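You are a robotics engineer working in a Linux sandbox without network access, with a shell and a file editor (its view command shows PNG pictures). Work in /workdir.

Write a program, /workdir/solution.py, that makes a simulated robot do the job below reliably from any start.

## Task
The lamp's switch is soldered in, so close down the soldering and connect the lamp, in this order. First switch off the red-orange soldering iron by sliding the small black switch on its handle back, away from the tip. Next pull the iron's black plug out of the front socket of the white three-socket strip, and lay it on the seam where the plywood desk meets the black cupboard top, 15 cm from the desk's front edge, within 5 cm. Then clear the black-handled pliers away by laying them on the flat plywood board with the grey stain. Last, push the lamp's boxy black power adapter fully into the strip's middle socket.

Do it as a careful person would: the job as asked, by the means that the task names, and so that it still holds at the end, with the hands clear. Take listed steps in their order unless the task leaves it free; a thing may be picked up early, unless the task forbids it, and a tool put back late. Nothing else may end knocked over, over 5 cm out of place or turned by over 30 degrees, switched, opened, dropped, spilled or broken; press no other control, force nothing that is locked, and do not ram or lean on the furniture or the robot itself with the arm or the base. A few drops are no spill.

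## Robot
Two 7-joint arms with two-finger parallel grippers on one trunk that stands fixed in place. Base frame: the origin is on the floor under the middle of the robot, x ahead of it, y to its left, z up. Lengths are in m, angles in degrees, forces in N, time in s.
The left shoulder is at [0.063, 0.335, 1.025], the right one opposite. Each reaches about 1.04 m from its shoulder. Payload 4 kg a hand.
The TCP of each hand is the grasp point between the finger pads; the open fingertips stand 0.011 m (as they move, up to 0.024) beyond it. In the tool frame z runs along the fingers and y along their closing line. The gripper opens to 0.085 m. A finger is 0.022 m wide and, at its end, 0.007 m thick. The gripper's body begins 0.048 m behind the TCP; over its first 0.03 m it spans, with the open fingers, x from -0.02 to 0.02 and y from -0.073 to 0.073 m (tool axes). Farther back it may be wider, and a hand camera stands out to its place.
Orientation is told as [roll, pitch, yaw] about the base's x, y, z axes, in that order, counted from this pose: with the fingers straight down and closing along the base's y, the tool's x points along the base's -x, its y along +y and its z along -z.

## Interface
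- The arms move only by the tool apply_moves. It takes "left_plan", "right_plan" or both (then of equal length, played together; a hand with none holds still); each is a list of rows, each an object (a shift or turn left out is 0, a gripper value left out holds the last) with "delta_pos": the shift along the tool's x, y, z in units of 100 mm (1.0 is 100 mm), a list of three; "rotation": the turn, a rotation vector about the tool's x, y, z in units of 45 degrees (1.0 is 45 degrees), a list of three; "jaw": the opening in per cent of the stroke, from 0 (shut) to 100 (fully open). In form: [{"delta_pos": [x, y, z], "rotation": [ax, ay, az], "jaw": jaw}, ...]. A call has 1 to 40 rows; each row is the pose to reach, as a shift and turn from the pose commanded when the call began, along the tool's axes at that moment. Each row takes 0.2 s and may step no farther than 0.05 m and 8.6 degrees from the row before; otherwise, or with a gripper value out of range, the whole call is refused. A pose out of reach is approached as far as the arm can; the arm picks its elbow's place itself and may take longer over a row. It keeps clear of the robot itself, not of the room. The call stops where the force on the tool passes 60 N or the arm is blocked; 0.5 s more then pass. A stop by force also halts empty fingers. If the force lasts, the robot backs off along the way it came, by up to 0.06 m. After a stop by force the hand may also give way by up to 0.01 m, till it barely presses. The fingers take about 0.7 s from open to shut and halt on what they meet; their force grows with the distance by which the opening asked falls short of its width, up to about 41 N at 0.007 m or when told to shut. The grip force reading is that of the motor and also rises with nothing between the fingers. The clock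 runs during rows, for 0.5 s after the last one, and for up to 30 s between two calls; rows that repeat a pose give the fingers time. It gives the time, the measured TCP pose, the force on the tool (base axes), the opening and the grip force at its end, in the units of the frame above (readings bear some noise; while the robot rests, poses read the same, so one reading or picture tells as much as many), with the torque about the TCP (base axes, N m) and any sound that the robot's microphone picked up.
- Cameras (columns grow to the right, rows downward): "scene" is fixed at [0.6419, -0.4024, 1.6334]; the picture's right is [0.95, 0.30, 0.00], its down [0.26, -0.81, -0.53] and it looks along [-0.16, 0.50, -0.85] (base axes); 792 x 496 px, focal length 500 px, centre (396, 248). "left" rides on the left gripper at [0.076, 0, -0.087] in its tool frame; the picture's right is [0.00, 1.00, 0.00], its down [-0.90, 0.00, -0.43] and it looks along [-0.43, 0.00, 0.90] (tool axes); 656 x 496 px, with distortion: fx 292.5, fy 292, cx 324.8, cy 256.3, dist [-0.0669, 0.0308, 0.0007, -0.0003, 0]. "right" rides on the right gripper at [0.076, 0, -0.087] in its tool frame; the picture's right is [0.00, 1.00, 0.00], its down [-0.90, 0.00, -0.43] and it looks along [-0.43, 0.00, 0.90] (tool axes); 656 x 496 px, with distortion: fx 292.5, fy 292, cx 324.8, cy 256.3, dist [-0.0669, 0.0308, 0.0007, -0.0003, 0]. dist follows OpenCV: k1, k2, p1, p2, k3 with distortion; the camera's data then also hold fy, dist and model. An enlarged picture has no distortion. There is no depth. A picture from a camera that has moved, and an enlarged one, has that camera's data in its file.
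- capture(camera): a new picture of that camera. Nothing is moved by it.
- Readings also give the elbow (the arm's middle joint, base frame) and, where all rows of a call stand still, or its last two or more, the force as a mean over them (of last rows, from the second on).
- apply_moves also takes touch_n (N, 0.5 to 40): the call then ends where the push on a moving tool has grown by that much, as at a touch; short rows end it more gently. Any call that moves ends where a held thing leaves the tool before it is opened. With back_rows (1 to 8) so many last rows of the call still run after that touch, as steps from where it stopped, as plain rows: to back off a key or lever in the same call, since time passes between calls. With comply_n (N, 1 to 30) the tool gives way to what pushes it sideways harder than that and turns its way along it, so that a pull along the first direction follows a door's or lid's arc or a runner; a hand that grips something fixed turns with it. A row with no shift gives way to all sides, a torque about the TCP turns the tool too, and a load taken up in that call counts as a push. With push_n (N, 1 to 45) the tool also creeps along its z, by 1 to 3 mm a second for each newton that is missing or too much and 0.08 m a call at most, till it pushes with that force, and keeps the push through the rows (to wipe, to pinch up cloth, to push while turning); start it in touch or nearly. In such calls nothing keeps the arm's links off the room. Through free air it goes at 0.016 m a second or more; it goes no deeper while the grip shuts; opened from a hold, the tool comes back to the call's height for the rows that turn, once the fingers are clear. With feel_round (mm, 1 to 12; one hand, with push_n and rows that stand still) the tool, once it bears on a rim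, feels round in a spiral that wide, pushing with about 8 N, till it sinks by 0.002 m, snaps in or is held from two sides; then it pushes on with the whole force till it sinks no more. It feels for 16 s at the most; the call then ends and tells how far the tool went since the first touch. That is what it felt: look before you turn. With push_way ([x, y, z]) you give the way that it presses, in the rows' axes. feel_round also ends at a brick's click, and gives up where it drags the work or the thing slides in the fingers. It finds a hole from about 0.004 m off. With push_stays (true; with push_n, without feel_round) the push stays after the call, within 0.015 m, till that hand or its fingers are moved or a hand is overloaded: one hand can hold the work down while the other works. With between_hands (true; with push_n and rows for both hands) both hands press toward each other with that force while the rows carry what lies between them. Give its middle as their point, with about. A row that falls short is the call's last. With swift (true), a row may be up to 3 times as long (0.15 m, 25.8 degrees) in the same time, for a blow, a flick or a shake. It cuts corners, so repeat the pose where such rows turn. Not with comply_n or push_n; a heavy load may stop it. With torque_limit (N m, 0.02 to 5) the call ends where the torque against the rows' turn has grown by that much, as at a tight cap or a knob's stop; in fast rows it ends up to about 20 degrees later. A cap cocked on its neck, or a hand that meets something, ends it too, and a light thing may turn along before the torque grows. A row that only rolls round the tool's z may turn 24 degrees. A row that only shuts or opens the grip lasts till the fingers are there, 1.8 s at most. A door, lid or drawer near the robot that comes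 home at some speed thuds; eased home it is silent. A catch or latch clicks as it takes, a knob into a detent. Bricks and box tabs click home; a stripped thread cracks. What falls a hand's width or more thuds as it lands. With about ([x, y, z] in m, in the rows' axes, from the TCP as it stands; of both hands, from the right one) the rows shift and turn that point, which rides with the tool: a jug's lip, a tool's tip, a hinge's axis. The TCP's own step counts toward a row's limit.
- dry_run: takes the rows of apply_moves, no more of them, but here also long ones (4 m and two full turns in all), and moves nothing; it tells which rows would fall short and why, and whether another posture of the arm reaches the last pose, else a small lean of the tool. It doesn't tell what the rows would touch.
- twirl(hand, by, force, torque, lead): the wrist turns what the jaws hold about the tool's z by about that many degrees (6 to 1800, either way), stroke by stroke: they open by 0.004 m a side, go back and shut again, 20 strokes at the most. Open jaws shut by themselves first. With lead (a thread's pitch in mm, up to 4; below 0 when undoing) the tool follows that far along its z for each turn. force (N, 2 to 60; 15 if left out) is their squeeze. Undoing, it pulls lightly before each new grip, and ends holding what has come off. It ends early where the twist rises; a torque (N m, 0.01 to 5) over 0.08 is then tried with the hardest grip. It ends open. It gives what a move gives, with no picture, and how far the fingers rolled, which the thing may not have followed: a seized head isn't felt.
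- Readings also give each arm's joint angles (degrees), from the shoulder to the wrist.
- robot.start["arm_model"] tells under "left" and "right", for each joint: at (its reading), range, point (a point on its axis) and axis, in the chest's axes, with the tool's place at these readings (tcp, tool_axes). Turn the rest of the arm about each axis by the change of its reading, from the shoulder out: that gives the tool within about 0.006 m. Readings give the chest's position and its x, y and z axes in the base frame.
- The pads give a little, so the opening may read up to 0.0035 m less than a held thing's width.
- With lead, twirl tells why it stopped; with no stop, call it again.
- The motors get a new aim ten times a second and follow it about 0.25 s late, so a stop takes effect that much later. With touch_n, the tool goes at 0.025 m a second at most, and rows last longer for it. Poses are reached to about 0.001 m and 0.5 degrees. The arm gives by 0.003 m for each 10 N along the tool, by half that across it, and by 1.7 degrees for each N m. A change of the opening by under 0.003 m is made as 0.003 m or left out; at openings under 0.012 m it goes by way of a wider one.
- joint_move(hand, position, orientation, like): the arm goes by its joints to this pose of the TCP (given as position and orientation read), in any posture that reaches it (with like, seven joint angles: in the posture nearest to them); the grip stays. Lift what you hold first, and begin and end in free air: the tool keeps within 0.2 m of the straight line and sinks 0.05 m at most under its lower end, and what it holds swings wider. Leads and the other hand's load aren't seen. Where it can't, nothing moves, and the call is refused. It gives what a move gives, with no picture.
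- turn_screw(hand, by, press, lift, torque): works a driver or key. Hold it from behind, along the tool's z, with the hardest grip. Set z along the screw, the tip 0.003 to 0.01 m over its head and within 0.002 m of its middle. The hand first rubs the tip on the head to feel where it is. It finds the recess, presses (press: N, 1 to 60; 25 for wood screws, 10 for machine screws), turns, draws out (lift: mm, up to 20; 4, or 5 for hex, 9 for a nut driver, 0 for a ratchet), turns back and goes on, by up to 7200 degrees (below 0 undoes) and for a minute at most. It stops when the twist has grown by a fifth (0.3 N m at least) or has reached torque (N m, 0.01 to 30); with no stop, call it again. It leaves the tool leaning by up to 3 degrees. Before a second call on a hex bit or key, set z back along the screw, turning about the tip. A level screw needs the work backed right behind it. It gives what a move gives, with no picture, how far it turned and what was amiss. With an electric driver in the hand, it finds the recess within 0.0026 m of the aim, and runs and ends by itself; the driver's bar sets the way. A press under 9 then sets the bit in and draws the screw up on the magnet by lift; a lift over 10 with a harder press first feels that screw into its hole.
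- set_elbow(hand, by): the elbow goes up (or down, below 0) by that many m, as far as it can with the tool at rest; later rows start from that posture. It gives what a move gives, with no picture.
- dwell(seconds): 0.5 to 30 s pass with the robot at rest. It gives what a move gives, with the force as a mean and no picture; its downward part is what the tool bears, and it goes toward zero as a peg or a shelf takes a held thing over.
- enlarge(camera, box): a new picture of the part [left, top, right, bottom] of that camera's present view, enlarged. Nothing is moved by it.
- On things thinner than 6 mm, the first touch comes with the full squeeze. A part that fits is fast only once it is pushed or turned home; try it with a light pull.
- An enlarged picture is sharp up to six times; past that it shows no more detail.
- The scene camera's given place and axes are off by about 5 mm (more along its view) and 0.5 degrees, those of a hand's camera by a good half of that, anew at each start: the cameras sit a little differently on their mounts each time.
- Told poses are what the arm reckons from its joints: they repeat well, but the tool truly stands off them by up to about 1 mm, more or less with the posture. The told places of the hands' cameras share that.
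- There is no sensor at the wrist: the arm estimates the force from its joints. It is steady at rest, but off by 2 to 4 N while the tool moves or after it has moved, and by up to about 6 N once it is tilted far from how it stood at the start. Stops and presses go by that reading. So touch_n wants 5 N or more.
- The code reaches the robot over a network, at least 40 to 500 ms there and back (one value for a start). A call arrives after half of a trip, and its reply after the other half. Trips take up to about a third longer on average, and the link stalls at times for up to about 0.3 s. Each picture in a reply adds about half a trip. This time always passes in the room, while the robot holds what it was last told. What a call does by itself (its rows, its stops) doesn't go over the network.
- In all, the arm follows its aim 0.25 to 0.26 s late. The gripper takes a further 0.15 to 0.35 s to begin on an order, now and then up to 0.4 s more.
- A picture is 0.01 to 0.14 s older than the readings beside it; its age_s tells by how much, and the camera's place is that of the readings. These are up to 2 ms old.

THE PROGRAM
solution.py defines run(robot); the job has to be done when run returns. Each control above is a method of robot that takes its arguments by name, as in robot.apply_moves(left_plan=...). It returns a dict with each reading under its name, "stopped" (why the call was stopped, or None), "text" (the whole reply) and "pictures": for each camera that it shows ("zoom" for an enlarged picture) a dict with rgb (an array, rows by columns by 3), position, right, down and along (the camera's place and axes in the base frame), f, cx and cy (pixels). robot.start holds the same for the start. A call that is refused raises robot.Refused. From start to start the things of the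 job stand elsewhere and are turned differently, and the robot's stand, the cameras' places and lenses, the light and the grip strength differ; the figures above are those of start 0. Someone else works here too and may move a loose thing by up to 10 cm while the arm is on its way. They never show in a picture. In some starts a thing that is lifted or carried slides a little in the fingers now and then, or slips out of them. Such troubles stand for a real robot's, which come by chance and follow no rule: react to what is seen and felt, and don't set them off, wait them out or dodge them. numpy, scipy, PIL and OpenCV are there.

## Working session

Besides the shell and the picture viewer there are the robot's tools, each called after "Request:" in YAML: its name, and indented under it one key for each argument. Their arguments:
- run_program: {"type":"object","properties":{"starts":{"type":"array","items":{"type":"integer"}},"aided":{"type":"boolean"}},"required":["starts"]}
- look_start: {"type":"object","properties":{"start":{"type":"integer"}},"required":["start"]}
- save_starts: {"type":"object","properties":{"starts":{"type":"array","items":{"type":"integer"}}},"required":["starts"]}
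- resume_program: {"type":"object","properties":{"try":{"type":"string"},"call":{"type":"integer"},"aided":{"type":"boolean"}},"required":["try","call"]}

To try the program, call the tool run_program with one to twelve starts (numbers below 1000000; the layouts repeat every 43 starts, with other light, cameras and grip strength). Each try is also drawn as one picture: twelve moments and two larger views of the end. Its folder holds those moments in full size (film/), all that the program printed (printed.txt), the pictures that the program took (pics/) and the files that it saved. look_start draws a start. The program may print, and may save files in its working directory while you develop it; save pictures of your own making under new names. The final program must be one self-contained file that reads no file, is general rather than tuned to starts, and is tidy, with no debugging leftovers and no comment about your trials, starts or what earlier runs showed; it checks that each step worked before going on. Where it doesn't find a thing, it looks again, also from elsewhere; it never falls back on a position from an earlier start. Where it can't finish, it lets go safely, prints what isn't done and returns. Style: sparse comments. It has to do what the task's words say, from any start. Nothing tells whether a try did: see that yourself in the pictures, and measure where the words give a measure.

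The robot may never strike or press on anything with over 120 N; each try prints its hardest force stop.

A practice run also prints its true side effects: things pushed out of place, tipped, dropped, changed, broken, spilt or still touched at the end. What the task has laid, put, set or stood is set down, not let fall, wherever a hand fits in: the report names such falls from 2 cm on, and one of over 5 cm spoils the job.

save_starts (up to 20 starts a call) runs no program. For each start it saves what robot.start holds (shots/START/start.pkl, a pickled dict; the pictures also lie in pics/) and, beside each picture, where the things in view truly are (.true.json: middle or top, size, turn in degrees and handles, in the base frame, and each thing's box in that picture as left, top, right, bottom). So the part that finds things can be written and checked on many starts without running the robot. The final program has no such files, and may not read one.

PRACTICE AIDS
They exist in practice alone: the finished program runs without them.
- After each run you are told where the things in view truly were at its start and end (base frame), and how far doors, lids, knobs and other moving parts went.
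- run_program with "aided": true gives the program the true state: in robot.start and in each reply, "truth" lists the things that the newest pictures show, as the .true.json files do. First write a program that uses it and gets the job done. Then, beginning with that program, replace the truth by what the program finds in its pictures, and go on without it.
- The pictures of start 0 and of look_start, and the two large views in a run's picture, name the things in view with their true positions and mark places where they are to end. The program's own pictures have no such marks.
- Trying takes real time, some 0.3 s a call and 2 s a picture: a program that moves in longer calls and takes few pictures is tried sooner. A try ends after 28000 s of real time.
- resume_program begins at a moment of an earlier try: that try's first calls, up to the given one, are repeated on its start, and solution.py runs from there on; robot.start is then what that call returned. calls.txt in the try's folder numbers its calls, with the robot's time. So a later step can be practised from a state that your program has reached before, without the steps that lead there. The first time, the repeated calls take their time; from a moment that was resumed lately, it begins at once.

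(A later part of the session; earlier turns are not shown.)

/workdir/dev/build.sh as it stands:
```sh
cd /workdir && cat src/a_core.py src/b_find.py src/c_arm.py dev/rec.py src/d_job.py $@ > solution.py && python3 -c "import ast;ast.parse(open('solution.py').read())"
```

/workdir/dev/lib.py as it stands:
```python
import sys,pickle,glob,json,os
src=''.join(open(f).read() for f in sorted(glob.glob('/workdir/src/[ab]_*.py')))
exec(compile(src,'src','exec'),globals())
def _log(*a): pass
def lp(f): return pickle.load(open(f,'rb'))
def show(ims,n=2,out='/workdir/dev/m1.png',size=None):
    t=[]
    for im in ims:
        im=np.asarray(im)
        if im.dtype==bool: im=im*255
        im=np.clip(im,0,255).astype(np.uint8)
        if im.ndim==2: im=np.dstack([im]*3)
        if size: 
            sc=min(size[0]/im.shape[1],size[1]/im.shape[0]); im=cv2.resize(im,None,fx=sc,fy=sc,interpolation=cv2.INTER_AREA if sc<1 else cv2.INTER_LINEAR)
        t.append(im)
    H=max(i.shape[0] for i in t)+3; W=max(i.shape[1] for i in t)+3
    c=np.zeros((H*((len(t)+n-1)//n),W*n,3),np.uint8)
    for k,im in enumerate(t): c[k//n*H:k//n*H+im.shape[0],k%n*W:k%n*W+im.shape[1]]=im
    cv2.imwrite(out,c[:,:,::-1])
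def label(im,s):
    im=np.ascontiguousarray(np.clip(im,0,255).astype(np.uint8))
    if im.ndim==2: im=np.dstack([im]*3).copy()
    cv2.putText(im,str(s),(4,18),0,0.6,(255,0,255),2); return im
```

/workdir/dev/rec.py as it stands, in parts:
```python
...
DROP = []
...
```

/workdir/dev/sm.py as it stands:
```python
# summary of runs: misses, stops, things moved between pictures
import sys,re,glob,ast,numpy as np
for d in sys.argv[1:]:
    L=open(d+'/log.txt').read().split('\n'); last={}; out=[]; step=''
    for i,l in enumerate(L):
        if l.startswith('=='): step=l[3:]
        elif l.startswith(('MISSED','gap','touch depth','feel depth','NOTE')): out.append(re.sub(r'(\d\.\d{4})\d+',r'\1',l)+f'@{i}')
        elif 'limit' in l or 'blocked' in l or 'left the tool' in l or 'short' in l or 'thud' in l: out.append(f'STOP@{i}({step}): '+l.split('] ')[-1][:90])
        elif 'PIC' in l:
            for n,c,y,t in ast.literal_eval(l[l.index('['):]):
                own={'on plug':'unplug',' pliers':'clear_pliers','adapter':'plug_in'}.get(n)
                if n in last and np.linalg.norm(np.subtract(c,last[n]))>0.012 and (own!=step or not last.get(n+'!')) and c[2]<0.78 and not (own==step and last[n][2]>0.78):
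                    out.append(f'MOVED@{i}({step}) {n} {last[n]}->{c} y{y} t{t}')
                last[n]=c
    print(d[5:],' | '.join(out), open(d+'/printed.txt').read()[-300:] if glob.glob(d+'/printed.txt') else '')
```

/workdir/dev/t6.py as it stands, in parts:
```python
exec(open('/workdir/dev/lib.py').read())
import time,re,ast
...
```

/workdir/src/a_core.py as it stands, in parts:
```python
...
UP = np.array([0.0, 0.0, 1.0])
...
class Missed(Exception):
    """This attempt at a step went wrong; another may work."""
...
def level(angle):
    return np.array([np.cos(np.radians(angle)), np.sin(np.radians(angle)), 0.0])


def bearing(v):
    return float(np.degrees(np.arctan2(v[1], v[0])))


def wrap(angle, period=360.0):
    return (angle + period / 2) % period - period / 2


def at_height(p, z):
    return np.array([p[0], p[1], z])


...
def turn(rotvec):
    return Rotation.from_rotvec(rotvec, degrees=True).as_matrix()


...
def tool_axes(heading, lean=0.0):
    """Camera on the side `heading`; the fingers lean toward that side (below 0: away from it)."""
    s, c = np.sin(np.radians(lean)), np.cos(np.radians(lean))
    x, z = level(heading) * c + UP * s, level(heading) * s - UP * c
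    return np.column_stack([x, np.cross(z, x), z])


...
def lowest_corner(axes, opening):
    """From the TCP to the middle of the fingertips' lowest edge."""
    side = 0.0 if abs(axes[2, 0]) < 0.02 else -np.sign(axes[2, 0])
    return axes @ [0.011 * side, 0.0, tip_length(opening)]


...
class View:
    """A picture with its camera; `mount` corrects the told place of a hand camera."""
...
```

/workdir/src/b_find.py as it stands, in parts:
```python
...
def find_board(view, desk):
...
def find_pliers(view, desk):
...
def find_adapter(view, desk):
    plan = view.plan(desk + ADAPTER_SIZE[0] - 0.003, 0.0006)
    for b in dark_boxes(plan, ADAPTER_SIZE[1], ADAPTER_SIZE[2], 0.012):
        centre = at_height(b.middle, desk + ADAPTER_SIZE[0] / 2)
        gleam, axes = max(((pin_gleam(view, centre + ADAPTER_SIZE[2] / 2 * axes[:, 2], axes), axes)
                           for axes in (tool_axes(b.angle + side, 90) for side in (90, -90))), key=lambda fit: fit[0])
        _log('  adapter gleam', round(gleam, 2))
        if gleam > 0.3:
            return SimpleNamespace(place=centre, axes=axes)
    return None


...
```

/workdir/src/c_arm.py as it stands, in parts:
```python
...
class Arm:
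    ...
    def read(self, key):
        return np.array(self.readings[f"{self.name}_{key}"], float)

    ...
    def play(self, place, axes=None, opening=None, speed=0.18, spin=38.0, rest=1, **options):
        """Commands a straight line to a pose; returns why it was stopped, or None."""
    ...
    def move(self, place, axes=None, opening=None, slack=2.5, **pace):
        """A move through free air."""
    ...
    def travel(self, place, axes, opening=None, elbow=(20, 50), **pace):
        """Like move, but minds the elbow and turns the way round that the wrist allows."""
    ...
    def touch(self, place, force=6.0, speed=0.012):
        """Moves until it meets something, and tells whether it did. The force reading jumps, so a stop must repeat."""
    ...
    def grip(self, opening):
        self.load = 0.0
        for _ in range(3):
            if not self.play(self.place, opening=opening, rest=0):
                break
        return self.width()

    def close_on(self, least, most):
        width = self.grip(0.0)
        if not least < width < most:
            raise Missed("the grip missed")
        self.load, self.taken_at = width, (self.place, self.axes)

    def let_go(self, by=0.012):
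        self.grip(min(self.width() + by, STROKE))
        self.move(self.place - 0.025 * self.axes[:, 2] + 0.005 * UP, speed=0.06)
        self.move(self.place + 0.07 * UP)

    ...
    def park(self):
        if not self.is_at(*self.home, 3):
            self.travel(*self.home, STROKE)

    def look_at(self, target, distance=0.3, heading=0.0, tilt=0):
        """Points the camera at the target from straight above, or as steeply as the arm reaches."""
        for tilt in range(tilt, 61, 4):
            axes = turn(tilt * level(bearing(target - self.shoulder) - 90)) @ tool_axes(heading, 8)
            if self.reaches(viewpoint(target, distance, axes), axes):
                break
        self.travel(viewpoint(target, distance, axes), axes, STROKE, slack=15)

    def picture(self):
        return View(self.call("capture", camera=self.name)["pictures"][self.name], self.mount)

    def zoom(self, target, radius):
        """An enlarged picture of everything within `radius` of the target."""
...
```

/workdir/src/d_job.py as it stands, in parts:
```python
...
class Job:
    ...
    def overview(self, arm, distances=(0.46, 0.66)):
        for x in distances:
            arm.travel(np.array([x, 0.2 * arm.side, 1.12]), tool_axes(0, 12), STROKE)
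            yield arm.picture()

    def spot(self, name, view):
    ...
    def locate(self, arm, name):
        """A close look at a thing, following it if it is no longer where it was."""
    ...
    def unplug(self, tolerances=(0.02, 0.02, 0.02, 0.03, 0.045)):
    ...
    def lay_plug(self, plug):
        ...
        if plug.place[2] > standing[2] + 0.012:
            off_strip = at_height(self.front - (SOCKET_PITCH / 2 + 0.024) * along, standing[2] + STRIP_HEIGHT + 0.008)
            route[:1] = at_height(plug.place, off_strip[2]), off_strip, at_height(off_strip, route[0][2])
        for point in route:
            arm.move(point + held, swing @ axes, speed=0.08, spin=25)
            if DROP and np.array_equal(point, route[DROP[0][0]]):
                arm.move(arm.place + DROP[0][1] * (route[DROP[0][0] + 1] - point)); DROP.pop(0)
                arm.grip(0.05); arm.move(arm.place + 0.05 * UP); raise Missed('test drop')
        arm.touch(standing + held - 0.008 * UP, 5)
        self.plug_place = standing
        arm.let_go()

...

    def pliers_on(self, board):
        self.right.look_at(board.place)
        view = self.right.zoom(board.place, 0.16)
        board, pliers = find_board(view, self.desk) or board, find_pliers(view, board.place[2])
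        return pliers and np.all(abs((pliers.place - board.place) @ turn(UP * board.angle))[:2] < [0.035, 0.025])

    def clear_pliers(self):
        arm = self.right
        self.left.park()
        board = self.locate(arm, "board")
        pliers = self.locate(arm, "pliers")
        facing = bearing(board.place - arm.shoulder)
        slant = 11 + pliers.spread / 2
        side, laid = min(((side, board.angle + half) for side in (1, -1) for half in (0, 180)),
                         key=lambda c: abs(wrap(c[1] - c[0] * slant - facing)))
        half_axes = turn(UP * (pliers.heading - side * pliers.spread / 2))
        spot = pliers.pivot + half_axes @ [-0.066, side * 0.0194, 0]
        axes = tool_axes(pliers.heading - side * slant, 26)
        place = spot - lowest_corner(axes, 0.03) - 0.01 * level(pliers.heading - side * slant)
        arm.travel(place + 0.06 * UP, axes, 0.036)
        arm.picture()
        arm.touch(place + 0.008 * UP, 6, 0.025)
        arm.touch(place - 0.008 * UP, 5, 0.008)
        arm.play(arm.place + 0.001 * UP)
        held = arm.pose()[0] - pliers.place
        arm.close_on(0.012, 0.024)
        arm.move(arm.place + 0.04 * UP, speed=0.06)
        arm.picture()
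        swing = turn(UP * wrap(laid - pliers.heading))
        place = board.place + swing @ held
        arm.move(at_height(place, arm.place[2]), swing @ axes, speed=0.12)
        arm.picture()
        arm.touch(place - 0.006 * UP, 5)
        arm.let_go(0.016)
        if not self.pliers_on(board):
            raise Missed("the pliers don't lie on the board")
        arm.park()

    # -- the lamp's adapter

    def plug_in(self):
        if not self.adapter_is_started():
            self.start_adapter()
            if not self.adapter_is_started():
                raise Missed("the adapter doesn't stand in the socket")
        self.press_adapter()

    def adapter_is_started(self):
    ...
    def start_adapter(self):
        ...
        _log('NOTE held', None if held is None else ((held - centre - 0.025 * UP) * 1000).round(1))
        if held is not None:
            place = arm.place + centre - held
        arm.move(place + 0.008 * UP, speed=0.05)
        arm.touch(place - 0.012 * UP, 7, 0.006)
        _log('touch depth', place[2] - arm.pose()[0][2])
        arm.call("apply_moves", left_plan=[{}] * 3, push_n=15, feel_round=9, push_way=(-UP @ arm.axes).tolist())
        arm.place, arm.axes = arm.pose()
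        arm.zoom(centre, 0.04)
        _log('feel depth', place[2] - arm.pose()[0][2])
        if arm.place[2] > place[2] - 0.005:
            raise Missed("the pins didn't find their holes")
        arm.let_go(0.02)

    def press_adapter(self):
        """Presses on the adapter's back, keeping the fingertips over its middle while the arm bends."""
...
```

```bash
cd /workdir && cat > dev/t9.py <<'EOF'
exec(open('/workdir/dev/lib.py').read())
out=[]
def _log(*a): out.append(a[-1])
import collections
for f in sorted(glob.glob('runs/025_*/v*_left*.pkl')):
    D=lp(f); tag=f.split('_',2)[-1]
    if not ('survey' in f or 'plug_in' in f): continue
    out.clear(); a=find_adapter(View(D['pic'],D['mount']),0.75)
    if out: print(f[10:-4].replace('/',' '),[float(o) for o in out],None if a is None else (a.place.round(3).tolist(),round(bearing(a.axes[:,2]))))
EOF
python3 dev/t9.py | cut -c1-150
```

```text
tart100 v002_survey_left [1.61] ([0.524, 0.221, 0.77], 127)
tart100 v003_survey_left [0.05, 0.03, 0.04] None
tart100 v024_plug_in_leftz [0.05] None
tart100 v025_plug_in_leftz [1.52] ([0.519, 0.217, 0.77], 129)
tart100 v026_plug_in_left [0.38] ([0.52, 0.219, 0.77], 132)
tart100 v027_plug_in_leftz [0.38] ([0.789, 0.237, 0.77], 180)
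tart100 v028_plug_in_leftz [0.16] None
tart100 v029_plug_in_leftz [0.01, 0.09, 0.01] None
tart100 v030_plug_in_leftz [0.03, 0.03] None
tart101 v002_survey_left [1.49] ([0.473, 0.265, 0.77], 126)
tart101 v003_survey_left [0.19, 0.09, 0.09, 0.04, 0.04] None
tart101 v024_plug_in_leftz [0.04] None
tart101 v025_plug_in_leftz [1.55] ([0.469, 0.269, 0.77], 129)
tart101 v026_plug_in_left [0.33] ([0.469, 0.274, 0.77], 135)
tart101 v028_plug_in_leftz [0.31] ([0.719, 0.297, 0.77], 175)
tart101 v029_plug_in_leftz [0.08] None
tart101 v030_plug_in_leftz [0.03] None
tart102 v002_survey_left [0.91] ([0.525, 0.317, 0.77], 130)
tart102 v003_survey_left [0.03, 0.01] None
tart102 v024_plug_in_leftz [0.04] None
tart102 v025_plug_in_leftz [1.54] ([0.519, 0.318, 0.77], 130)
tart102 v026_plug_in_left [0.36] ([0.518, 0.322, 0.77], -52)
tart102 v028_plug_in_leftz [0.55] ([0.804, 0.372, 0.77], 180)
tart102 v029_plug_in_leftz [0.12, 0.09] None
tart102 v030_plug_in_leftz [0.12, 0.11] None
tart103 v002_survey_left [1.51] ([0.523, 0.264, 0.77], 129)
tart103 v003_survey_left [0.05, 0.05, 0.13, 0.02, 0.1] None
tart103 v025_plug_in_leftz [0.06, 0.07] None
tart103 v026_plug_in_leftz [1.5] ([0.519, 0.267, 0.77], 130)
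tart103 v027_plug_in_left [0.4] ([0.517, 0.271, 0.77], -50)
tart103 v029_plug_in_leftz [0.13] None
tart103 v030_plug_in_leftz [0.09, 0.03] None
tart103 v031_plug_in_leftz [0.09, 0.02] None
tart104 v002_survey_left [1.2] ([0.47, 0.321, 0.77], 129)
tart104 v003_survey_left [0.02, 0.06, 0.03, 0.02] None
tart104 v025_plug_in_leftz [0.05, 0.06] None
tart104 v026_plug_in_leftz [1.57] ([0.47, 0.318, 0.77], 129)
tart104 v027_plug_in_left [0.04, 0.38] ([0.469, 0.323, 0.77], -46)
tart104 v028_plug_in_leftz [0.48] ([0.743, 0.346, 0.77], 180)
tart104 v030_plug_in_leftz [0.05, 0.05, 0.05] None
tart104 v031_plug_in_leftz [0.05, 0.03, 0.03] None
tart105 v002_survey_left [0.74] ([0.57, 0.267, 0.77], 128)
tart105 v003_survey_left [0.06, 0.96] ([0.576, 0.269, 0.77], 135)
tart105 v024_plug_in_leftz [0.09] None
tart105 v025_plug_in_leftz [1.53] ([0.569, 0.267, 0.77], 130)
tart105 v026_plug_in_left [0.36] ([0.569, 0.271, 0.77], 132)
tart105 v029_plug_in_leftz [0.05, 0.22] None
tart105 v030_plug_in_leftz [0.08] None
tart106 v002_survey_left [1.42] ([0.522, 0.222, 0.77], 129)
tart106 v003_survey_left [0.09, 0.01] None
tart106 v024_plug_in_leftz [0.1, 0.04, 0.05] None
tart106 v025_plug_in_leftz [1.53] ([0.519, 0.218, 0.77], 131)
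tart106 v026_plug_in_left [0.39] ([0.519, 0.222, 0.77], 139)
tart106 v028_plug_in_leftz [0.06] None
tart106 v029_plug_in_leftz [0.04, 0.06] None
tart106 v030_plug_in_leftz [0.05, 0.1] None
tart107 v002_survey_left [1.41] ([0.472, 0.269, 0.77], 130)
tart107 v003_survey_left [0.01, 0.01, 0.21, 0.09, 0.13, 0.15] None
tart107 v024_plug_in_leftz [0.04] None
tart107 v025_plug_in_leftz [1.48] ([0.469, 0.267, 0.77], 130)
tart107 v026_plug_in_left [0.36] ([0.469, 0.272, 0.77], 135)
tart107 v027_plug_in_leftz [0.39] ([0.74, 0.294, 0.77], 180)
tart107 v029_plug_in_leftz [0.12, 0.07] None
tart107 v030_plug_in_leftz [0.1, 0.07] None
tart108 v002_survey_left [0.69] ([0.517, 0.315, 0.77], 132)
tart108 v003_survey_left [0.04, 0.03, 0.05, 0.1] None
tart108 v025_plug_in_leftz [0.02] None
tart108 v026_plug_in_leftz [1.61] ([0.519, 0.318, 0.77], 130)
tart108 v027_plug_in_left [0.34] ([0.521, 0.321, 0.77], 133)
tart108 v029_plug_in_leftz [0.23] None
tart108 v030_plug_in_leftz [0.04, 0.04] None
tart108 v031_plug_in_leftz [0.1, 0.07] None
tart109 v002_survey_left [1.49] ([0.523, 0.265, 0.77], 128)
tart109 v003_survey_left [0.07, 0.02, 0.01] None
tart109 v024_plug_in_leftz [0.02, 0.06, 0.12] None
tart109 v025_plug_in_leftz [1.53] ([0.52, 0.267, 0.77], 130)
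tart109 v026_plug_in_left [0.35] ([0.519, 0.272, 0.77], 133)
tart109 v027_plug_in_leftz [0.43] ([0.79, 0.292, 0.77], 180)
tart109 v028_plug_in_leftz [0.01, 0.13] None
tart109 v029_plug_in_leftz [0.06] None
tart109 v030_plug_in_leftz [0.05, 0.07] None
tart110 v002_survey_left [1.08] ([0.47, 0.317, 0.77], 131)
tart110 v003_survey_left [0.01, 0.02] None
tart110 v027_plug_in_leftz [0.02, 0.05] None
tart110 v028_plug_in_leftz [1.48] ([0.468, 0.318, 0.77], 135)
tart110 v029_plug_in_left [0.33] ([0.469, 0.321, 0.77], -42)
tart110 v032_plug_in_leftz [0.06, 0.04] None
tart110 v033_plug_in_leftz [0.08, 0.04] None
tart111 v002_survey_left [0.8] ([0.572, 0.264, 0.77], 129)
tart111 v003_survey_left [1.01] ([0.573, 0.265, 0.77], 133)
tart111 v024_plug_in_leftz [0.02] None
tart111 v025_plug_in_leftz [1.53] ([0.569, 0.267, 0.77], 130)
tart111 v026_plug_in_left [0.31] ([0.57, 0.269, 0.77], 137)
tart111 v029_plug_in_leftz [0.08] None
tart111 v030_plug_in_leftz [0.01] None
```

```bash
cd /workdir && sed -i 's/if gleam > 0.3:/if gleam > 0.45:/; /adapter gleam/d' src/b_find.py && cat > dev/t10.py <<'EOF'
exec(open('/workdir/dev/lib.py').read())
ims=[]
for r in sorted(glob.glob('runs/025_*')):
    F=[f for f in sorted(glob.glob(r+'/v*clear_pliers_right.pkl'))]
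    out=[]
    for f in F:
        D=lp(f); v=View(D['pic'],D['mount']); b=find_board(v,0.75); p=find_pliers(v,0.75)
        out.append((f.split('/')[-1][:4],None if b is None else b.place[:2].round(3).tolist(),None if p is None else p.place[:2].round(3).tolist()))
        if r.endswith(('100','104')): ims.append(v.rgb)
    print(r[-3:],out)
show(ims,3,size=(500,380))
EOF
python3 dev/t10.py; for r in runs/025_*; do grep PIC $r/log.txt | grep -o "'on plug', \[[^]]*\]" | uniq | tail -2 | tr '\n' ' '; echo; done
```

```text
100 [('v020', None, None), ('v021', None, None), ('v022', None, None)]
101 [('v020', None, [0.53, -0.276]), ('v021', None, None), ('v022', None, None)]
102 [('v020', None, [0.577, -0.223]), ('v021', None, None), ('v022', None, None)]
103 [('v021', None, [0.582, -0.273]), ('v022', None, None), ('v023', None, None)]
104 [('v021', None, [0.529, -0.224]), ('v022', None, None), ('v023', None, None)]
105 [('v020', None, [0.629, -0.271]), ('v021', None, None), ('v022', None, None)]
106 [('v020', None, [0.58, -0.322]), ('v021', None, None), ('v022', None, None)]
107 [('v020', None, None), ('v021', None, None), ('v022', None, None)]
108 [('v021', None, [0.579, -0.218]), ('v022', None, None), ('v023', None, None)]
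109 [('v020', None, [0.579, -0.271]), ('v021', None, None), ('v022', None, None)]
110 [('v023', None, [0.53, -0.222]), ('v024', None, None), ('v025', None, None)]
111 [('v020', None, [0.628, -0.272]), ('v021', None, None), ('v022', None, None)]
```

View /workdir/dev/m1.png

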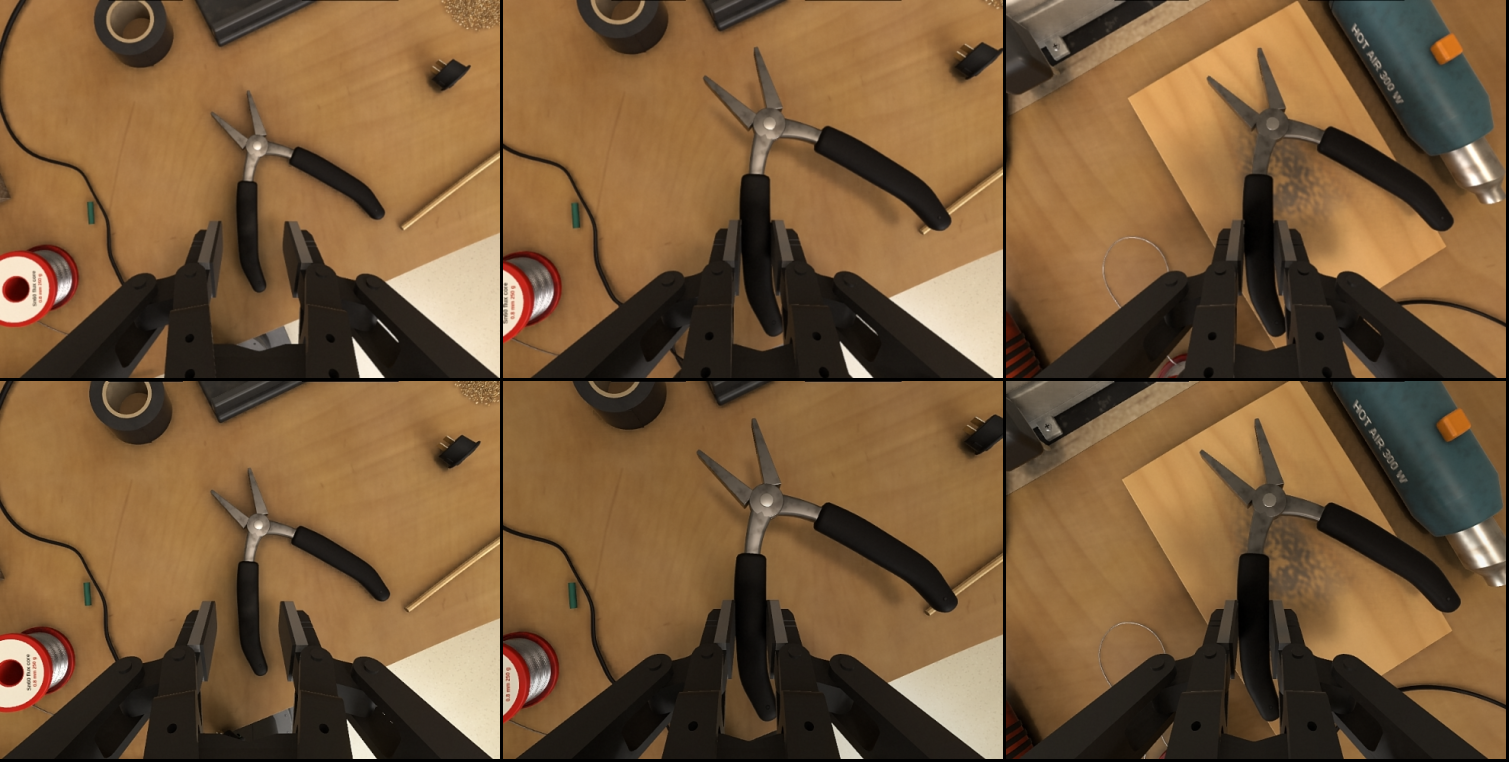

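```bash
cd /workdir && python3 - <<'EOF'
s=open('src/d_job.py').read()
a=s.index('    def pliers_on'); b=s.index("    # -- the lamp's adapter")
s=s[:a]+'''    def pliers_on(self, board):
        self.right.look_at(board.place)
        view = self.right.zoom(board.place, 0.16)
        board, pliers = find_board(view, self.desk) or board, find_pliers(view, board.place[2])
        _log('NOTE pliers', pliers and (round(pliers.value, 2), ((pliers.place - board.place) @ turn(UP * board.angle)).round(3)))
        return pliers and np.all(abs((pliers.place - board.place) @ turn(UP * board.angle))[:2] < [0.035, 0.025])

    def clear_pliers(self):
        self.left.park()
        board = self.locate(self.right, "board")
        if not self.pliers_on(board):
            self.lay_pliers(self.locate(self.right, "pliers"), board)
            if not self.pliers_on(board):
                raise Missed("the pliers don't lie on the board")
        self.right.park()

    def lay_pliers(self, pliers, board):
        """Takes the pliers by one handle, the fingertips just off the top that they lie on."""
        arm, slant = self.right, 11 + pliers.spread / 2
        facing = bearing(board.place - arm.shoulder)
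        side, laid = min(((side, board.angle + half) for side in (1, -1) for half in (0, 180)),
                         key=lambda c: abs(wrap(c[1] - c[0] * slant - facing)))
        half_axes = turn(UP * (pliers.heading - side * pliers.spread / 2))
        spot = pliers.pivot + half_axes @ [-0.066, side * 0.0194, 0]
        axes = tool_axes(pliers.heading - side * slant, 26)
        place = spot - lowest_corner(axes, 0.03) - 0.01 * level(pliers.heading - side * slant)
        arm.travel(place + 0.06 * UP, axes, 0.036)
        arm.touch(place + 0.008 * UP, 6, 0.025)
        arm.touch(place - 0.008 * UP, 5, 0.008)
        arm.play(arm.place + 0.001 * UP)
        arm.close_on(0.012, 0.024)
        arm.move(arm.place + 0.04 * UP, speed=0.06)
        swing = turn(UP * wrap(laid - pliers.heading))
        place = board.place + swing @ (place - pliers.place)
        if DROP: arm.move(arm.place + DROP.pop(0) * (place - arm.place) * [1, 1, 0]); arm.grip(0.04); raise Missed('test drop')
        arm.move(at_height(place, arm.place[2]), swing @ axes, speed=0.12)
        if not arm.touch(place - 0.01 * UP, 5):
            raise Missed("the board isn't under the pliers")
        arm.let_go(0.016)

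'''+s[b:]
s=s.replace('''                raise Missed("the adapter doesn't stand in the socket")
        self.press_adapter()''','''                raise Missed("the adapter doesn't stand in the socket")
            self.unplug((0.04, 0.04, 0.045))  # the adapter's cord sweeps past the plug
        self.press_adapter()''')
s=s.replace("arm.touch(standing + held - 0.008 * UP, 5)","arm.touch(standing + held - 0.016 * UP, 5)")
s=s.replace("        arm.picture()\n","").replace("        arm.zoom(centre, 0.04)\n","")
open('src/d_job.py','w').write(s)
EOF
sed -i "s/'touch depth','feel depth','NOTE')): out.append(re.sub(r'(\\\\d\\\\.\\\\d{4})\\\\d+',r'\\\\1',l)+f'@{i}')/'touch depth','feel depth','NOTE')): out.append(re.sub(r'(\\\\d\\\\.\\\\d{4})\\\\d+',r'\\\\1',l).replace('NOTE ','').replace('.0,',',').replace('.0]',']'))/" dev/sm.py; sh dev/build.sh; grep -n "append(re" dev/sm.py
```

```text
7:        elif l.startswith(('MISSED','gap','touch depth','feel depth','NOTE')): out.append(re.sub(r'(\d\.\d{4})\d+',r'\1',l).replace('NOTE ','').replace('.0,',',').replace('.0]',']'))
```

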